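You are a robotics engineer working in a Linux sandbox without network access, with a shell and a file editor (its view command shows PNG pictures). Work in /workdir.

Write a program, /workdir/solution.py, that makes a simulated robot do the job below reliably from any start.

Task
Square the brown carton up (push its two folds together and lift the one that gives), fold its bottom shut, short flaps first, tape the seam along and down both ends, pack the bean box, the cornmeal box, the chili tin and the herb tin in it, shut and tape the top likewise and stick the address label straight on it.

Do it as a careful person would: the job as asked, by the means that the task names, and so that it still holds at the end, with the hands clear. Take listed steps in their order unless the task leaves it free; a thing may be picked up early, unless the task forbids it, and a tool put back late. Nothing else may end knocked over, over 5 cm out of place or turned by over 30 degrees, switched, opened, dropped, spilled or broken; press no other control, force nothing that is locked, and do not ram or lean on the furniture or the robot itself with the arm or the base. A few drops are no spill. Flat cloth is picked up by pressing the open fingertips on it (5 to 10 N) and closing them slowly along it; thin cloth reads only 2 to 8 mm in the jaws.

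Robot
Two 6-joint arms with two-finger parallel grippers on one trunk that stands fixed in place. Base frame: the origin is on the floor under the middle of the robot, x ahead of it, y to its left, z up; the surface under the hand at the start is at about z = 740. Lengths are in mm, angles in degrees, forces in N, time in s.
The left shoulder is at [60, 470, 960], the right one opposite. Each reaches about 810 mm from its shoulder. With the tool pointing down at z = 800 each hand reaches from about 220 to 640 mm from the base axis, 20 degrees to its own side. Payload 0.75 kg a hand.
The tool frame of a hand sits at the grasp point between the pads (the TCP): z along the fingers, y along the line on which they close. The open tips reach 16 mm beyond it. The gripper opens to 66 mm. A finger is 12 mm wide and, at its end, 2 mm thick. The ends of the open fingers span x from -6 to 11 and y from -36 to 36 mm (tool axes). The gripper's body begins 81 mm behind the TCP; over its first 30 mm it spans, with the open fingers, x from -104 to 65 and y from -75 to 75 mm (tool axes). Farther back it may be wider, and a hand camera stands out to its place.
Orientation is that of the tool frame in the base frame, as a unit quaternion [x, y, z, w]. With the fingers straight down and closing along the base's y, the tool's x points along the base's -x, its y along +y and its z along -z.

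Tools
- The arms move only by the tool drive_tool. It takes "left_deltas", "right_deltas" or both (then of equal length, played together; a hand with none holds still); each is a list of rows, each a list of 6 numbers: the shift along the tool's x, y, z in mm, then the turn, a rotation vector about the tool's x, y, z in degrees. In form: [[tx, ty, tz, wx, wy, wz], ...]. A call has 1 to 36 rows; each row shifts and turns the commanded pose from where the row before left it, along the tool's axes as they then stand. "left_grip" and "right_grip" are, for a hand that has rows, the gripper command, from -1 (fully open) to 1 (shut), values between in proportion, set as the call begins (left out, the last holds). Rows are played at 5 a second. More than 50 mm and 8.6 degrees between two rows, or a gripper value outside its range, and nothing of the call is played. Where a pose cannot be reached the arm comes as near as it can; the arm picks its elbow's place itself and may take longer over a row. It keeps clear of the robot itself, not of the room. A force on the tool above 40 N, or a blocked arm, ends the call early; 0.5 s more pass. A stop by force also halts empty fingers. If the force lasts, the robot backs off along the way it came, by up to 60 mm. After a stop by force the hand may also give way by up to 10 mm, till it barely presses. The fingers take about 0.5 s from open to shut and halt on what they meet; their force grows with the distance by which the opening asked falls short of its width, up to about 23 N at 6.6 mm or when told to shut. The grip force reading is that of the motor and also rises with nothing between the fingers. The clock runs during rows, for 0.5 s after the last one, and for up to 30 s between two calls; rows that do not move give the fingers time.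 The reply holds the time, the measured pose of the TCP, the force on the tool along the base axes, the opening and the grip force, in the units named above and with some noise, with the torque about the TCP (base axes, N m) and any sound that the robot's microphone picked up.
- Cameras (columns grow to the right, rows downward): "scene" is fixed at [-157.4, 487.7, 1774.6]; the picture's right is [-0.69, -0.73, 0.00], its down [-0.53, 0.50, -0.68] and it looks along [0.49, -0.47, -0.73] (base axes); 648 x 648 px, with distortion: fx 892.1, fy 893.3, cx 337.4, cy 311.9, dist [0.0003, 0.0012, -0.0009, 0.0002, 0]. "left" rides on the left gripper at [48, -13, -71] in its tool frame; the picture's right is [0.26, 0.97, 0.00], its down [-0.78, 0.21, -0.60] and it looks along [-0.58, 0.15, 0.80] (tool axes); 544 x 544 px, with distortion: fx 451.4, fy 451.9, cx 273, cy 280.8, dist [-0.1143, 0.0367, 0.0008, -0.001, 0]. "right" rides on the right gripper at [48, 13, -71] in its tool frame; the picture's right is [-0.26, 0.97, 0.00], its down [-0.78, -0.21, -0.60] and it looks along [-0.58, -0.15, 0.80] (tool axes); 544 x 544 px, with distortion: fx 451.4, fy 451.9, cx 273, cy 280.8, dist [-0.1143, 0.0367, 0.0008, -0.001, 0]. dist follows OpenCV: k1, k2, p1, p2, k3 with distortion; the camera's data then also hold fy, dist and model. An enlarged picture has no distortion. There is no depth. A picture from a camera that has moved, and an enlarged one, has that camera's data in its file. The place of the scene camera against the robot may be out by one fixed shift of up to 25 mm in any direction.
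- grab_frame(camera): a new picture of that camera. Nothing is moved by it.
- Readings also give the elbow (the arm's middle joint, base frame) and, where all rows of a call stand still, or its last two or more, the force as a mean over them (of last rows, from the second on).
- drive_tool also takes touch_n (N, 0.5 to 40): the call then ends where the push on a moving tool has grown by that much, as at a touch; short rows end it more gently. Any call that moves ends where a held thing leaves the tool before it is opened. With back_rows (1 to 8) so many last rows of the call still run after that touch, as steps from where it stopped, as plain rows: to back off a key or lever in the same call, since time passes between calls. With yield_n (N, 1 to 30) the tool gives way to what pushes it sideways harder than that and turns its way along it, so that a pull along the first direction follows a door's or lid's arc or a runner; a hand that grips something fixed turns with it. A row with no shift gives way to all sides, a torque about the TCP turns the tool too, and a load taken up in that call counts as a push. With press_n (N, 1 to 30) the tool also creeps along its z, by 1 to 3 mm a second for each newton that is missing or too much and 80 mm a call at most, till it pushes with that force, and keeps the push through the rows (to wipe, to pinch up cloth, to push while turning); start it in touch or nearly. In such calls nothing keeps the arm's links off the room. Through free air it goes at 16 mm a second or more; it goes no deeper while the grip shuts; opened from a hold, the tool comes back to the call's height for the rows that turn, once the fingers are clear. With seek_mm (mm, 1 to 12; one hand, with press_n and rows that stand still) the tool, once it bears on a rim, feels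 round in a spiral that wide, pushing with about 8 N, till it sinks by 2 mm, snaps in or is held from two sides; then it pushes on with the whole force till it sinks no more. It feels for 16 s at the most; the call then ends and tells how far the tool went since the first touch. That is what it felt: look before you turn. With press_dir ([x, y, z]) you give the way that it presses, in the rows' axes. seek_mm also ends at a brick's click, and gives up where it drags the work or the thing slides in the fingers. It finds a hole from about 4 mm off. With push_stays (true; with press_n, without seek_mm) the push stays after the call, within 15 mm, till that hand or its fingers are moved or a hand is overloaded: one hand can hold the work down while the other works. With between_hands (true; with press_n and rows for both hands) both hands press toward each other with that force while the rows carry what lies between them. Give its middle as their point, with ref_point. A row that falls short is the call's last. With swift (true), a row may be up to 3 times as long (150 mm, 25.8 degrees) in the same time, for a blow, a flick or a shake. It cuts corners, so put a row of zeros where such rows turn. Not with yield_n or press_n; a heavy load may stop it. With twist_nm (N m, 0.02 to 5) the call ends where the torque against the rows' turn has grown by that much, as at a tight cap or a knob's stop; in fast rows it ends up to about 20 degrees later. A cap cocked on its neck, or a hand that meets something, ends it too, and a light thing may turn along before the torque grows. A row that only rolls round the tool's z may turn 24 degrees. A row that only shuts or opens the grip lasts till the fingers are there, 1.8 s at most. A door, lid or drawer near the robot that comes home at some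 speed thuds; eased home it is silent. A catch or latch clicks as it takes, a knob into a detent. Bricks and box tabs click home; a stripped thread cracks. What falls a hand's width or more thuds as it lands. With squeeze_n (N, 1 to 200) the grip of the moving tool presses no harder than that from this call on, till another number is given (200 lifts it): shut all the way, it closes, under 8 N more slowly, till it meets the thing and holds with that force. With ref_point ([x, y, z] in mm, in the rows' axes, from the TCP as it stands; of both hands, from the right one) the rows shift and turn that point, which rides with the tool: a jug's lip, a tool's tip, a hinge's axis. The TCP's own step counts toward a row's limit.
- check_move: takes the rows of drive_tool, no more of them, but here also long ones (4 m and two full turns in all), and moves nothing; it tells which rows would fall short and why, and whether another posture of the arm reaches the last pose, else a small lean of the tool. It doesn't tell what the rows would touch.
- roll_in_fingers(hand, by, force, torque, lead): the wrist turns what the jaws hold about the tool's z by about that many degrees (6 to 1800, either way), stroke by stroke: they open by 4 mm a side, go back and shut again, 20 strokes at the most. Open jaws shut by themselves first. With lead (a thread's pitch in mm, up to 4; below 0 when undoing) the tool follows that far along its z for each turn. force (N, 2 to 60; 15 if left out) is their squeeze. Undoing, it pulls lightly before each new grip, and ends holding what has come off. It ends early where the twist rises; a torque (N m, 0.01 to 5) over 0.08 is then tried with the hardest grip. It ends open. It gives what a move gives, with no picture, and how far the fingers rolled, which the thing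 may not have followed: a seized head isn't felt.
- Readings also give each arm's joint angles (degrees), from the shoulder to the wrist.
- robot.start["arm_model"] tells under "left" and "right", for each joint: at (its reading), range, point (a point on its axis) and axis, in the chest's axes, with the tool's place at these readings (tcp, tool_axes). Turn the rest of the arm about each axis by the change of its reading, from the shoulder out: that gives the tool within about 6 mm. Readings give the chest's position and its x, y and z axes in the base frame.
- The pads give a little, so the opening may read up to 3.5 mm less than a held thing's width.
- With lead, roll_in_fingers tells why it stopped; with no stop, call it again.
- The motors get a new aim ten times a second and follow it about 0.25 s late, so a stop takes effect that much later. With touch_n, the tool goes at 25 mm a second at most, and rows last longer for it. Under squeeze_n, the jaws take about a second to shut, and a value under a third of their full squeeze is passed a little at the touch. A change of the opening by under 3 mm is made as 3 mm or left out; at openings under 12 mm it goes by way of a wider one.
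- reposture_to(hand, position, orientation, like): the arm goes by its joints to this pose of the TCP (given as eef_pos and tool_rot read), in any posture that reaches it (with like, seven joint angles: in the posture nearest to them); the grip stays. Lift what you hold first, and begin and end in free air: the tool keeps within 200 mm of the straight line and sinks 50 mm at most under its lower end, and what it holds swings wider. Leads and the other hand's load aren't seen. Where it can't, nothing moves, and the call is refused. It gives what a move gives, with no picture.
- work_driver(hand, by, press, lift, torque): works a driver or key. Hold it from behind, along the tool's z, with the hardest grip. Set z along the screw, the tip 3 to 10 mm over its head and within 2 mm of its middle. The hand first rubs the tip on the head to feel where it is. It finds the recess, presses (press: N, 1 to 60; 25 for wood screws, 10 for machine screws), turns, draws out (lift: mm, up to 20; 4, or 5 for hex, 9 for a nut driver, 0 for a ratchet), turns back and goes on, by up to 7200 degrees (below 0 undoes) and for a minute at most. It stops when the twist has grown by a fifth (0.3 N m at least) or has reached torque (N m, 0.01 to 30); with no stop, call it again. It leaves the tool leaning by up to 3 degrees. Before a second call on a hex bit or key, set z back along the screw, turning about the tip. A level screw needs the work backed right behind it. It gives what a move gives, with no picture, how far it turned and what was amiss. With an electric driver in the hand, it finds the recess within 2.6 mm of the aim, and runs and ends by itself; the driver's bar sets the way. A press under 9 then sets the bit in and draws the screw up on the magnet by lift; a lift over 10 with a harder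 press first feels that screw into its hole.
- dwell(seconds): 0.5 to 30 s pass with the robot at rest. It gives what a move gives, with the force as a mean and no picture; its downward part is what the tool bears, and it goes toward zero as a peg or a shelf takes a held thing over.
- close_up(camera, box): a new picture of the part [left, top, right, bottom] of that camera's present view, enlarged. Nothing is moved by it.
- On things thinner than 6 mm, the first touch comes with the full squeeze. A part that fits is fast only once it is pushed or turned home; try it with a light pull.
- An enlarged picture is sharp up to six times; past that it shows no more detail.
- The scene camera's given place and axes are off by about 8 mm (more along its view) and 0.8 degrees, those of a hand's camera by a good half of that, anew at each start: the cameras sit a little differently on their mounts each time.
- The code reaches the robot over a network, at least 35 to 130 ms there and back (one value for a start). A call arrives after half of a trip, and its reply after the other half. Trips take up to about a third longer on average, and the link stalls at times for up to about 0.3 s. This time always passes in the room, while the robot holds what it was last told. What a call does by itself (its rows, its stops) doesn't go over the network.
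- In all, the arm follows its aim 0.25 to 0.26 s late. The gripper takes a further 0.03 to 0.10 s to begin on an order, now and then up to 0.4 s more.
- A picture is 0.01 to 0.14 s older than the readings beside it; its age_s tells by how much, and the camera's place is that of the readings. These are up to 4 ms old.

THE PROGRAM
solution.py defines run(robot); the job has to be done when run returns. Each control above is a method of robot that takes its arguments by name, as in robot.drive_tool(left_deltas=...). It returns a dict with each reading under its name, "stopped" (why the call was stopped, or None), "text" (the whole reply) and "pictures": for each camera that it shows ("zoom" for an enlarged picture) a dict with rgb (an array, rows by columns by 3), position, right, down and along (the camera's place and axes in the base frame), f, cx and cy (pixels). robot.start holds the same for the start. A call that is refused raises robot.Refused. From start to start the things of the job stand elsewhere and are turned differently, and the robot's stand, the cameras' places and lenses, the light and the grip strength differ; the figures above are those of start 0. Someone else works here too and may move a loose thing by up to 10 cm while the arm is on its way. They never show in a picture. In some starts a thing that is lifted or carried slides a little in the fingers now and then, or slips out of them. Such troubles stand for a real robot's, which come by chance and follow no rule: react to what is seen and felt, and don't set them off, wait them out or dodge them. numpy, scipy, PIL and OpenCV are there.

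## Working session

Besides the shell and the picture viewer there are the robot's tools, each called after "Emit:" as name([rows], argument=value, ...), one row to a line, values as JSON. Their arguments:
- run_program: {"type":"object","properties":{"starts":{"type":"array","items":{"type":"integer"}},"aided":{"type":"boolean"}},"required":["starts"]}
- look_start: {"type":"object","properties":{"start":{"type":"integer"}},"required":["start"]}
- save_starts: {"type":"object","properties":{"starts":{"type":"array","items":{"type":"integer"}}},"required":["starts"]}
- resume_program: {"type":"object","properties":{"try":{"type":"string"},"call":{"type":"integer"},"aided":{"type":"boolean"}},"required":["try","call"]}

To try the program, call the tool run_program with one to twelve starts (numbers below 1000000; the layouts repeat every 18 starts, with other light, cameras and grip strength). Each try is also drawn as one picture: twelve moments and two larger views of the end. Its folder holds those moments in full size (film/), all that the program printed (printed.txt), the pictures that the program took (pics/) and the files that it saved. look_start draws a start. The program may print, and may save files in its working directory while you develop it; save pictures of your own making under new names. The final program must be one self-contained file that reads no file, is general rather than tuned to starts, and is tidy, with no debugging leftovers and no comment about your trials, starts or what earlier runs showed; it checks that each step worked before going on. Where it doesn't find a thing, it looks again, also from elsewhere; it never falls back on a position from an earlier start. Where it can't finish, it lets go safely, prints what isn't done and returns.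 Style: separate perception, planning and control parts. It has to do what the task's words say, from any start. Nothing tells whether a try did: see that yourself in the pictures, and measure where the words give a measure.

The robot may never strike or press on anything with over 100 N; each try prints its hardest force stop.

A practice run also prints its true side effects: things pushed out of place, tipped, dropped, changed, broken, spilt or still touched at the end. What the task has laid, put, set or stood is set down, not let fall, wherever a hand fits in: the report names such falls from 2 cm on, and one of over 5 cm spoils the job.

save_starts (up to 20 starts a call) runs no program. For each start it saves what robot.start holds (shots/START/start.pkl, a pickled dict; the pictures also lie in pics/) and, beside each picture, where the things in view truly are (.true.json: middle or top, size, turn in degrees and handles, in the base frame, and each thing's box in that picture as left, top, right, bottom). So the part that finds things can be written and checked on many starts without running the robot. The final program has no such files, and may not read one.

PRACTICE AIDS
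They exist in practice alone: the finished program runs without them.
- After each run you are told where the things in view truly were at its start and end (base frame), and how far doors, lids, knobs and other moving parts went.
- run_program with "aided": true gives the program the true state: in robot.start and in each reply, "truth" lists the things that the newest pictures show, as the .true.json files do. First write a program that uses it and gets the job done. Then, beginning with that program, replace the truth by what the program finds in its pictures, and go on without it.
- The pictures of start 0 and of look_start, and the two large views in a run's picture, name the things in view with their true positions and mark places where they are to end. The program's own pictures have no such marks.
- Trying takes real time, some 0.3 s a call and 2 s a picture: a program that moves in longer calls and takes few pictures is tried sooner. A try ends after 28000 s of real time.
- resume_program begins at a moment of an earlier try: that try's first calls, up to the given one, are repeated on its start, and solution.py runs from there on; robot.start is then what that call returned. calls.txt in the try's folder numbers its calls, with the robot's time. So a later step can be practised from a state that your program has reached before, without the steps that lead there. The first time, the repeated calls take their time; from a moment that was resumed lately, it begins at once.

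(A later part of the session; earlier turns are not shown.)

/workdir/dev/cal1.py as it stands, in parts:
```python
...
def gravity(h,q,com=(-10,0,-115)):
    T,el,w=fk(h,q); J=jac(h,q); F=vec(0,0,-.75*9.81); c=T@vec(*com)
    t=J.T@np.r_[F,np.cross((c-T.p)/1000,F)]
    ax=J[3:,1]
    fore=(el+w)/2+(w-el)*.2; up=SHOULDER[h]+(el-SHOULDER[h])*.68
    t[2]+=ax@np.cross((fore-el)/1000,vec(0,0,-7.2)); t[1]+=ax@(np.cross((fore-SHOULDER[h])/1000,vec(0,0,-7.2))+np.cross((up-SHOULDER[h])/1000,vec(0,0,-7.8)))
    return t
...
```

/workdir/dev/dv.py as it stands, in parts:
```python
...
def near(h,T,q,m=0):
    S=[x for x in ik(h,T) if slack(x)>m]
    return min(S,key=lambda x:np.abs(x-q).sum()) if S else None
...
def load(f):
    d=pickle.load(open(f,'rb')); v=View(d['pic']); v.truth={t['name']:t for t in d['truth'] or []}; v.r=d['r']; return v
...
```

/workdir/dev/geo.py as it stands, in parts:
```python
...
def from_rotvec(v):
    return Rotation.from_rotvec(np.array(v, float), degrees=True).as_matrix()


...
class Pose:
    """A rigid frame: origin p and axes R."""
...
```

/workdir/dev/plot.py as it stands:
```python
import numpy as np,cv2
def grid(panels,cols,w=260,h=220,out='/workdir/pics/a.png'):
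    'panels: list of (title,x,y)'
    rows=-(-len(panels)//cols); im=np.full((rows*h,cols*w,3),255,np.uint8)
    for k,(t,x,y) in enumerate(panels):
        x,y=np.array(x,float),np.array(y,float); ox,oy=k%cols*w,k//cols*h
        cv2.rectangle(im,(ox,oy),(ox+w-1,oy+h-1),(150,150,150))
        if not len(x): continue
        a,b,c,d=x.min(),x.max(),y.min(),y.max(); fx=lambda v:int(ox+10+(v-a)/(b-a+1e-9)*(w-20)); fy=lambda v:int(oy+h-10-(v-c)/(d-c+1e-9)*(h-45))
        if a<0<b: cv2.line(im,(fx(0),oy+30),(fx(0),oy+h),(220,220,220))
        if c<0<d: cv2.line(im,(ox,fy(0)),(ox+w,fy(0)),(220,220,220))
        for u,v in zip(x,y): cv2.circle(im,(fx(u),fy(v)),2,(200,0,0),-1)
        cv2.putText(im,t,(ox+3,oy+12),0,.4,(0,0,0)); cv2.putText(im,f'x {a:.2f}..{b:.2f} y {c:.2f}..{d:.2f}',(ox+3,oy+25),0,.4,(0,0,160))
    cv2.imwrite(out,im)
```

View /workdir/pics/a.png

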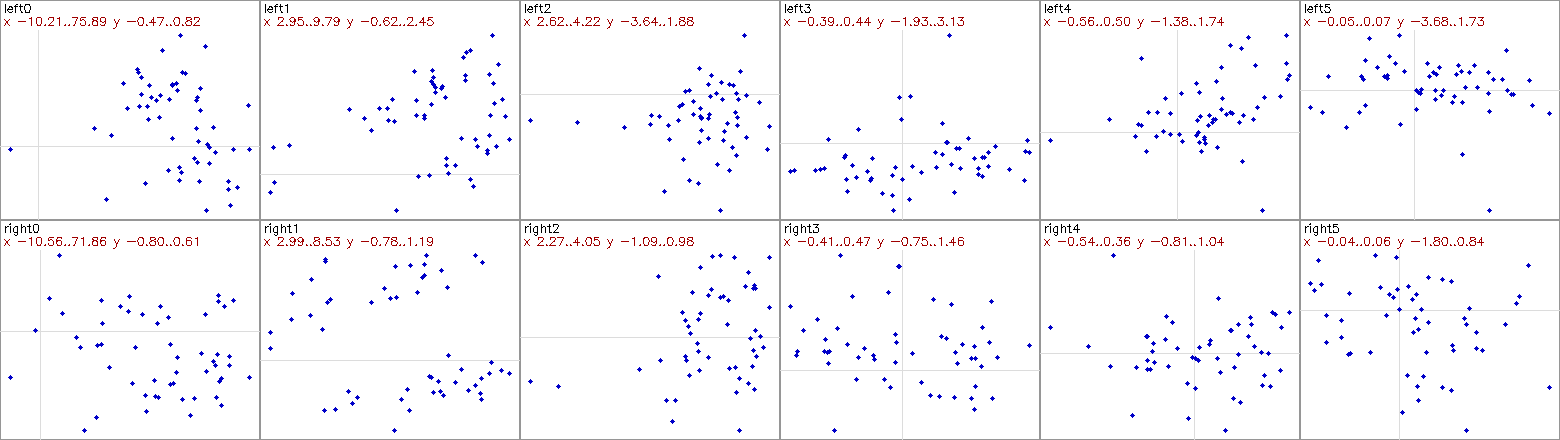

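```bash
cd /workdir; cat > dev/sag.py <<'E'
from cal1 import *
L=[]
with open(f'runs/{sys.argv[1]}/loads.pkl','rb') as f:
    while True:
        try: L.append(pickle.load(f))
        except EOFError: break
pan=[]; np.set_printoptions(precision=3)
for h in HANDS:
    S=[l for l in L if l[0]==h]; qc0=np.array([l[1] for l in S]); qm=np.array([near(h,l[6],l[2],-9) for l in S]); G=np.array([gravity(h,q) for q in qm]); G[:,0]=0; sg=np.sign(np.diff(qc0,axis=0,prepend=qc0[:1]))
    def err(x):
        c=vec(334,0,1020); R=from_rotvec(x[3:6]); O=Pose(c+x[:3]-R@c,R)
        qc=[near(h,O@l[5],l[1],-9) for l in S]
        return qm-np.array([l[1] if q is None else q for q,l in zip(qc,S)])
    f=lambda x:(err(x)-G*x[6:12]-sg*x[12:18])[1:].ravel()
    s=least_squares(f,np.zeros(18),loss='soft_l1',f_scale=.3,diff_step=1e-3,x_scale=[5]*3+[1]*15,jac=lambda x:np.array([(f(x+e*1e-3)-f(x))/1e-3 for e in np.eye(18)]).T,max_nfev=15); print(h,s.x[:6],'\n g',s.x[6:12],'\n fr',s.x[12:],'\n mad',1.48*np.median(abs(s.fun.reshape(-1,6)),0))
    E=err(s.x)
    for j in range(6): pan.append((f'{h}{j}',G[1:,j] if j else qm[1:,0],E[1:,j]))
plot.grid(pan,6)
E
./py dev/sag.py 066_start11; ./py -c "
import pickle
for s in (0,11,5,8):
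    d=pickle.load(open(f'shots/{s}/start.pkl','rb'));print([d[h+k] for h in('left','right') for k in('_eef_pos','_tool_rot')])"
```

```text
left [ 0.733 -1.509 12.081 -0.887 -1.4    0.054] 
 g [-50.833   0.193   0.125   1.019   0.649   0.074] 
 fr [-0.271 -0.79  -0.539 -0.202 -0.198 -0.421] 
 mad [0.135 0.197 0.364 0.252 0.233 0.293]
right [ 1.268  0.534 10.158  1.015 -0.769  0.029] 
 g [27.328  0.135  0.141  0.612  0.499  0.478] 
 fr [-0.265 -0.653 -0.521 -0.214 -0.127 -0.426] 
 mad [0.124 0.174 0.228 0.155 0.191 0.211]
[[334.5, 115.1, 1049.7], [0.002, 1.0, 0.009, -0.007], [334.2, -113.4, 1001.6], [-0.003, 1.0, -0.009, -0.007]]
[[453.2, 257.4, 973.3], [0.001, 1.0, 0.005, -0.01], [326.1, -134.5, 1010.6], [-0.003, 1.0, -0.009, -0.006]]
[[344.1, 75.7, 981.1], [0.003, 1.0, 0.009, -0.007], [352.5, -279.1, 991.5], [-0.002, 1.0, -0.005, -0.007]]
[[404.3, 255.5, 1041.1], [0.0, 1.0, 0.006, -0.009], [271.5, -99.2, 1073.9], [-0.003, 1.0, -0.009, -0.005]]
```

View /workdir/pics/a.png

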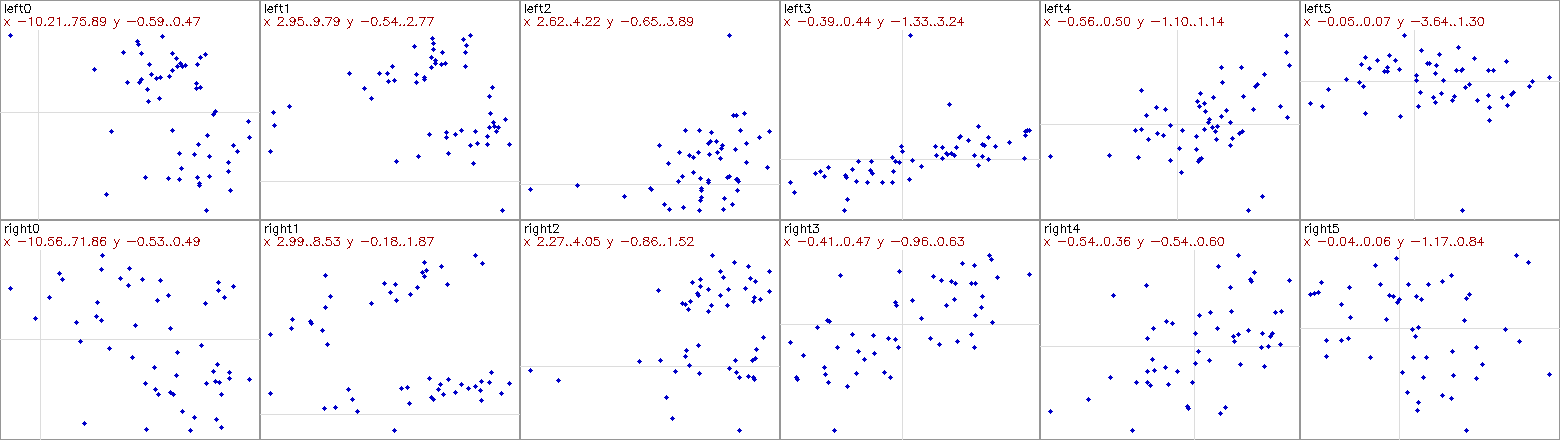

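```bash
cd /workdir && ls dev && wc -l dev/*.py
```

```text
__pycache__
cal0.py
cal1.py
cal2.py
cal3.py
dv.py
exp.py
fitk.py
geo.py
kin.py
lay.py
mont.py
plot.py
sag.py
sfm.py
steps.py
x0.py
   21 dev/cal0.py
   44 dev/cal1.py
   27 dev/cal2.py
   35 dev/cal3.py
  170 dev/dv.py
   19 dev/exp.py
   23 dev/fitk.py
  113 dev/geo.py
   36 dev/kin.py
   14 dev/lay.py
    9 dev/mont.py
   14 dev/plot.py
   18 dev/sag.py
   71 dev/sfm.py
   49 dev/steps.py
   41 dev/x0.py
  704 total
```

```bash
cd /workdir && cat dev/geo.py dev/kin.py dev/dv.py
```

```text
import numpy as np
import cv2
from scipy.spatial.transform import Rotation

X, Y, Z = np.eye(3)
HANDS = ("left", "right")


def vec(*a):
    return np.array(a, float)


def unit(v):
    v = np.asarray(v, float)
    return v / np.linalg.norm(v)


def wrap(a, period=360.0):
    return (a + period / 2) % period - period / 2


def rot(axis, degrees):
    return Rotation.from_rotvec(unit(axis) * degrees, degrees=True).as_matrix()


def rotvec(R):
    return Rotation.from_matrix(R).as_rotvec(degrees=True)


def from_rotvec(v):
    return Rotation.from_rotvec(np.array(v, float), degrees=True).as_matrix()


def axes(z, x=None, y=None):
    """Rotation whose z is given and whose x (or y) lies nearest to the hint."""
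    z = unit(z)
    if x is None:
        x = np.cross(y, z)
    x = unit(np.asarray(x, float) - z * np.dot(x, z))
    return np.stack([x, np.cross(z, x), z], 1)


class Pose:
    """A rigid frame: origin p and axes R."""

    def __init__(self, p=(0, 0, 0), R=None):
        self.p = np.array(p, float)
        self.R = np.eye(3) if R is None else np.array(R, float)

    def __matmul__(self, other):
        if isinstance(other, Pose):
            return Pose(self.p + self.R @ other.p, self.R @ other.R)
        return np.asarray(other, float) @ self.R.T + self.p

    def inv(self):
        return Pose(-self.R.T @ self.p, self.R.T)

    def moved(self, shift):
        return Pose(self.p + shift, self.R)

    def ahead(self, distance):
        return self.moved(self.R[:, 2] * distance)

    def turned(self, axis, degrees, about=None):
        about = self.p if about is None else about
        T = rot(axis, degrees)
        return Pose(about + T @ (self.p - about), T @ self.R)

    def blend(self, other, t):
        return Pose(self.p + t * (other.p - self.p), self.R @ from_rotvec(t * rotvec(self.R.T @ other.R)))

    def gap(self, other):
        return np.linalg.norm(other.p - self.p), np.linalg.norm(rotvec(self.R.T @ other.R))

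    @property
    def yaw(self):
        return np.degrees(np.arctan2(self.R[1, 0], self.R[0, 0]))


def level(x, y, z, yaw):
    return Pose((x, y, z), rot(Z, yaw))


class View:
    """A picture with the camera that took it."""

    def __init__(self, picture):
        self.rgb = np.ascontiguousarray(picture["rgb"])
        self.pose = Pose(picture["position"], axes(picture["along"], x=picture["right"]))
        self.K = np.array([[picture["f"], 0, picture["cx"]], [0, picture.get("fy", picture["f"]), picture["cy"]], [0, 0, 1.0]])
        self.dist = np.array(picture.get("dist", np.zeros(5)), float)
        self.size = self.rgb.shape[0]

    def project(self, points):
        q = self.pose.inv() @ np.asarray(points, float)
        depth = np.maximum(q[..., 2], 1e-3)
        x, y = q[..., 0] / depth, q[..., 1] / depth
        k1, k2, p1, p2, _ = self.dist
        r2 = np.minimum(x * x + y * y, 2.0)
        gain = 1 + k1 * r2 + k2 * r2 * r2
        u = x * gain + 2 * p1 * x * y + p2 * (r2 + 2 * x * x)
        v = y * gain + p1 * (r2 + 2 * y * y) + 2 * p2 * x * y
        return np.stack([self.K[0, 0] * u + self.K[0, 2], self.K[1, 1] * v + self.K[1, 2]], -1)

    def rays(self, pixels):
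        pixels = np.asarray(pixels, float)
        n = cv2.undistortPoints(pixels.reshape(-1, 1, 2), self.K, self.dist).reshape(-1, 2)
        d = np.c_[n, np.ones(len(n))] @ self.pose.R.T
        return (d / np.linalg.norm(d, axis=1, keepdims=True)).reshape(pixels.shape[:-1] + (3,))

    def at_height(self, pixels, z):
        d = self.rays(pixels)
        return self.pose.p + d * ((z - self.pose.p[2]) / d[..., 2:3])
from geo import *
SHOULDER = {"left": vec(60, 470, 960), "right": vec(60, -470, 960)}
UPPER, FORE, TOOL, CRANK = 305.9, 300.0, 200.0, 11.3
LIMITS = np.array([[-175, 175], [-104, 70], [2, 178], [-175, 175], [-105, 126], [-175, 175]], float)

def fk(hand, q):
    s = 1 if hand == "right" else -1
    R = rot(Z, s * q[0]); p = SHOULDER[hand]
    elbow = p + R @ rot(Y, q[1] + CRANK) @ Z * UPPER
    R = R @ rot(Y, q[1] + q[2] - 90)
    wrist = elbow + R @ X * FORE
    R = R @ rot(X, s * q[3]) @ rot(Y, q[4]) @ rot(X, s * q[5])
    R = R @ rot(Y, 90)
    return Pose(wrist + R @ Z * TOOL, R), elbow, wrist

def ik(hand, T):
    """Both wrist branches for the elbow-up posture; [] where out of reach."""
    s = 1 if hand == "right" else -1
    w = T.p - T.R[:, 2] * TOOL - SHOULDER[hand]
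    d = np.linalg.norm(w)
    if d > UPPER + FORE - 0.5 or d < 60: return []
    yaw = np.degrees(np.arctan2(w[1], w[0]))
    lean = np.degrees(np.arctan2(np.hypot(w[0], w[1]), w[2]))
    a = np.degrees(np.arccos((UPPER**2 + d*d - FORE**2) / (2 * UPPER * d)))
    b = np.degrees(np.arccos((FORE**2 + d*d - UPPER**2) / (2 * FORE * d)))
    q1 = lean - a - CRANK; q2 = lean + b - q1
    M = (rot(Z, yaw) @ rot(Y, q1 + q2 - 90)).T @ T.R @ rot(Y, -90)
    out = []
    for sg in (1, -1):
        q4 = sg * np.degrees(np.arccos(np.clip(M[0, 0], -1, 1)))
        q3 = np.degrees(np.arctan2(sg * M[1, 0], -sg * M[2, 0]))
        q5 = np.degrees(np.arctan2(sg * M[0, 1], sg * M[0, 2]))
        out.append(vec(s * yaw, q1, q2, s * q3, q4, s * q5))
    return out

def slack(q): return np.minimum(q - LIMITS[:, 0], LIMITS[:, 1] - q).min()
from kin import *
import pickle, os, sys, traceback
np.set_printoptions(precision=1,suppress=True,linewidth=220)
LOG=None
def log(*a):
    global LOG
    if LOG is None: LOG=open('log.txt','a')
    print(*a,file=LOG,flush=True)
DOWN=axes(-Z,x=-X)
FRICTION=vec(.19,.43,.52,.18,.2,.24)
SOFT=vec(.77,.29,.29,.85,.4,1.0)
def jac(h,q):
    T=fk(h,q)[0]; J=np.zeros((6,6))
    for i in range(6):
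        d=q.copy(); d[i]+=.01; U=fk(h,d)[0]
        J[:3,i]=(U.p-T.p)/1000/np.radians(.01); J[3:,i]=np.radians(rotvec(U.R@T.R.T))/np.radians(.01)
    return J
def pushing(h,T,F,at=None,q=None):
    '''pose to command so that the tool, held at T, pushes with F (N) at point at'''
    q=near(h,T,vec(0,30,90,0,60,0) if q is None else q); F=np.array(F,float)
    at=tipof(T) if at is None else at
    return fk(h,q+SOFT*(jac(h,q).T@np.r_[F,np.cross((at-T.p)/1000,F)]))[0]
def trace(start,goals,step=30,ang=6):
    out=[]
    for g in goals:
        d,a=start.gap(g); n=max(1,int(np.ceil(max(d/step,a/ang))))
        out+=[start.blend(g,(i+1)/n) for i in range(n)]; start=g
    return out
def jpath(h,q0,q1,step=38,ang=7):
    n=1
    while True:
        P=[fk(h,q0+(q1-q0)*i/n)[0] for i in range(n+1)]
        if all(a.gap(b)[0]<=step and a.gap(b)[1]<=ang for a,b in zip(P,P[1:])): return P[1:]
        n+=1
def near(h,T,q,m=0):
    S=[x for x in ik(h,T) if slack(x)>m]
    return min(S,key=lambda x:np.abs(x-q).sum()) if S else None
class Rig:
    def __init__(s,robot,resume=None):
        s.robot=robot; s.r=robot.start; s.n=0; s.calls=0; s.truth={}; s.hist={}; s.quiet=False; s.mem={}
        s.aim={h:s.pose(h) for h in HANDS}; s.cmd=dict(s.aim); s.lead={h:np.zeros(6) for h in HANDS}; s.qa={h:s.q(h) for h in HANDS}
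        if resume:
            H=pickle.load(open(f'/workdir/runs/{resume[0]}/hist.pkl','rb'))
            s.calls=resume[1]; s.aim,s.cmd,s.lead,s.qa,s.mem=pickle.loads(H[s.calls]); s.hist={k:v for k,v in H.items() if k<=s.calls}
        s.note(robot.start)
    def note(s,r):
        for t in r.get('truth') or []: s.truth[t['name']]=t
        if r.get('pictures'): s.fresh={t['name']:t for t in r.get('truth') or []}
    def pose(s,h): return Pose(s.r[h+'_eef_pos'],Rotation.from_quat(s.r[h+'_tool_rot']).as_matrix())
    def q(s,h): return np.delete(np.array(s.r[h+'_joint angles'],float),2)
    def force(s,h): return np.array(s.r.get(h+'_mean force',s.r[h+'_ft_force']),float)
    def done(s):
        s.calls+=1; s.hist[s.calls]=pickle.dumps((s.aim,s.cmd,s.lead,s.qa,s.mem)); pickle.dump(s.hist,open('hist.pkl','wb'))
    def play(s,paths,grip=None,**k):
        n=max(map(len,paths.values()))
        paths={h:p+[p[-1]]*(n-len(p)) for h,p in paths.items()}
        for h,p in paths.items():
            q=s.qa[h]
            for i,g in enumerate(p):
                q2=near(h,g,q)
                if q2 is None or np.abs(q2-q).max()>45:
                    log('UNREACHABLE',h,i,n,g.p,q,ik(h,g)); raise RuntimeError('unreachable')
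                q=q2
        for i in range(0,n,36):
            a=dict(k)
            for h,p in paths.items():
                rows=[]
                for g in p[i:i+36]:
                    q=near(h,g,s.qa[h]); s.lead[h]=np.clip(s.lead[h]+2*(q-s.qa[h]),-FRICTION,FRICTION); s.qa[h]=q; s.aim[h]=g
                    c=fk(h,q+s.lead[h])[0]; d=s.cmd[h].inv()@c; rows.append([*map(float,d.p.round(4)),*map(float,rotvec(d.R).round(4))]); s.cmd[h]=c
                a[h+'_deltas']=rows
                if grip and h in grip: a[h+'_grip']=grip[h]
            s.r=r=s.robot.drive_tool(**a); s.note(r)
            if not s.quiet:
              for h in paths:
                m=s.pose(h)
                log(f"#{s.calls+1} {h[0]}",m.p.round(),'e',m.p-s.aim[h].p,rotvec(m.R@s.aim[h].R.T).round(),'F',s.force(h).round(),'M',r[h+'_moment'],'op',r[h+'_opening'],'q',s.q(h).astype(int))
            with open('loads.pkl','ab') as f:
                for h in paths:
                    if not r['stopped']: pickle.dump((h,s.qa[h]+s.lead[h],s.q(h),s.force(h),r[h+'_moment'],s.cmd[h],s.pose(h)),f)
            extra={x:r[x] for x in r if x not in('text','time','truth','pictures','stops so far') and not x.startswith(('stopped in','left_','right_','chest','left joints','right joints')) and r[x] is not None}
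            if extra: log('   ',str(extra)[:100])
            if r['stopped'] or any('out of reach' in x for x in r) or 'press_n' in k or 'yield_n' in k:
                for h in paths: s.sync(h)
            s.done()
            if r['stopped']: return False
        return True
    def sync(s,h):
        s.cmd[h]=s.aim[h]=s.pose(h); s.lead[h]=np.zeros(6); s.qa[h]=near(h,s.aim[h],s.q(h),-5)
    def go(s,left=None,right=None,step=30,ang=6,hold=0,**k):
        P={}
        for h,g in(('left',left),('right',right)):
            if g is not None:
                P[h]=trace(s.aim[h],g if isinstance(g,list) else [g],step,ang); P[h]+=[P[h][-1]]*hold
        return s.play(P,**k)
    def swing(s,left=None,right=None,step=38,ang=7,**k):
        P={}
        for h,g in(('left',left),('right',right)):
            if g is not None:
                q=s.qa[h]; P[h]=[]
                for t in (g if isinstance(g,list) else [g]):
                    S=[x for x in ik(h,t) if slack(x)>0 and x[4]*q[4]>0] if isinstance(t,Pose) else [t]
                    if not S: log('UNREACHABLE swing',h,t.p,ik(h,t)); raise RuntimeError('unreachable')
                    P[h]+=jpath(h,q,S[0],step,ang); q=S[0]
        return s.play(P,**k)
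    def grip(s,h,v,rows=3,**k): return s.play({h:[s.aim[h]]*rows},grip={h:v},**k)
    def look(s,cam='scene',name=None,box=None):
        r=s.robot.close_up(camera=cam,box=[int(b) for b in box]) if box is not None else s.robot.grab_frame(camera=cam)
        s.note(r); p=r['pictures']['zoom' if box is not None else cam]; s.n+=1
        name=f'v{s.n:02d}_{name or cam}'
        cv2.imwrite(name+'.png',p['rgb'][:,:,::-1]); pickle.dump(dict(pic=p,truth=r.get('truth'),r={k:v for k,v in s.r.items() if k!='pictures'},cam=cam),open(name+'.pkl','wb'))
        s.done(); return View(p)
    def peek(s,c,rad=250,name=None):
        if 'scene' not in s.mem: s.mem['scene']=View(s.robot.start['pictures']['scene']); s.mem['scene'].rgb=None
        v=s.mem['scene']; u=v.project(c); w=min(324,rad*v.K[0,0]/np.linalg.norm(c-v.pose.p)); u=np.clip(u,w,648-w)
        return s.look('scene',name,[u[0]-w,u[1]-w,u[0]+w,u[1]+w])
    def carton(s):
        t=s.truth.get('brown carton',{})
        log('   carton',t.get('centre'),t.get('yaw'),t.get('tilt'),'in',s.truth.get('brown carton inside',{}).get('top'),' '.join(f"{''.join(w[0] for w in k[13:].replace('back','k').split()[:2])}={v['now']:.0f}" for k,v in sorted(s.truth.items()) if 'now' in v))
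    def gun(s):
        t=s.truth.get('red tape gun',{}); log('   gun',t.get('centre'),t.get('yaw'),t.get('tilt'),t.get('handles'),t.get('size'))
def camera_on(h):
    sg=1 if h=='right' else -1
    return Pose((48,13*sg,-71),axes((-.58,-.15*sg,.80),x=(-.26*sg,.97,0)))
def look_at(h,target,direction,dist,xhint):
    d=unit(direction)
    return Pose(np.array(target)-d*dist,axes(d,y=xhint))@camera_on(h).inv()
def load(f):
    d=pickle.load(open(f,'rb')); v=View(d['pic']); v.truth={t['name']:t for t in d['truth'] or []}; v.r=d['r']; return v
def gunframe(g):
    t=g.truth['red tape gun']; return Pose(t['centre'],rot(Z,t['yaw'])@rot(Y,t['tilt']))@Pose((141.5,-50.5,0))
def gunpose(p,d,theta):
    """roller centre p, pull direction d (horizontal), handle raised by theta"""
    d=unit(d); gz=np.cross(Z,d); t=np.radians(theta)
    return Pose(p,axes(gz,x=-d*np.cos(t)-Z*np.sin(t)))
def tip(p,z,x): 
    R=axes(z,x=x); return Pose(np.array(p,float)-R[:,2]*16,R)
def lean(d,t): return unit(d)*np.sin(np.radians(t))-Z*np.cos(np.radians(t))
sind=lambda a:np.sin(np.radians(a)); cosd=lambda a:np.cos(np.radians(a))
def tipof(T): return T@[0,0,16]
def hook(p,d,t,half=33):
    """open hand, inner face of the outer finger faces d (horizontal), tip edge at p, tool leaning t toward d; camera side chosen by sgn"""
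    d=unit(d); z=lean(d,t); y=unit(d*cosd(t)+Z*sind(t)); x=np.cross(y,z); s=1
    if x[0]>0: x,y,s=-x,-y,-1
    R=np.stack([x,y,z],1)
    return Pose(np.array(p,float)-R@vec(2.5,-s*half,16),R)
def hooktip(T,d,half=33):
    s=1 if T.R[:,1]@d>0 else -1
    return T@vec(2.5,-s*half,16)
def settle(g,goals,n=2,gain=1.0,**k):
    """go and correct the read error"""
    off={h:np.zeros(3) for h in goals}
    g.go(**goals,**k)
    for i in range(n):
        for h in goals: off[h]+=gain*(goals[h].p-g.pose(h).p)
        g.go(**{h:goals[h].moved(off[h]) for h in goals},hold=1)
    return off

def corner(p,d,t):
    """closed hand, side edge toward d, camera side toward d; tip corner at p"""
    d=unit(d); R=axes(lean(d,t),x=d); return Pose(np.array(p,float)-R@vec(8,0,16),R)
def cornertip(T): return T@vec(8,0,16)
def flat(p,d,t):
    """closed hand, flat face toward d, camera away from the robot... tip middle at p"""
    return hook(p,d,t,0)
def mid(T): return T@vec(2.5,0,16)
def back(p,f,t,u=0,side=1):
    """closed hand pointing toward horizontal f with lean t; the point u up the lower finger's back lies at p. side: +1 camera to the right of f"""
    f=unit(f); z=lean(f,t); R=axes(z,x=side*np.cross(f,Z)); dn=-f*cosd(t)-Z*sind(t)
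    return Pose(np.array(p,float)-R@vec(2.5,0,16-u)-dn*(.293*u+(2 if u else 0)),R)
```

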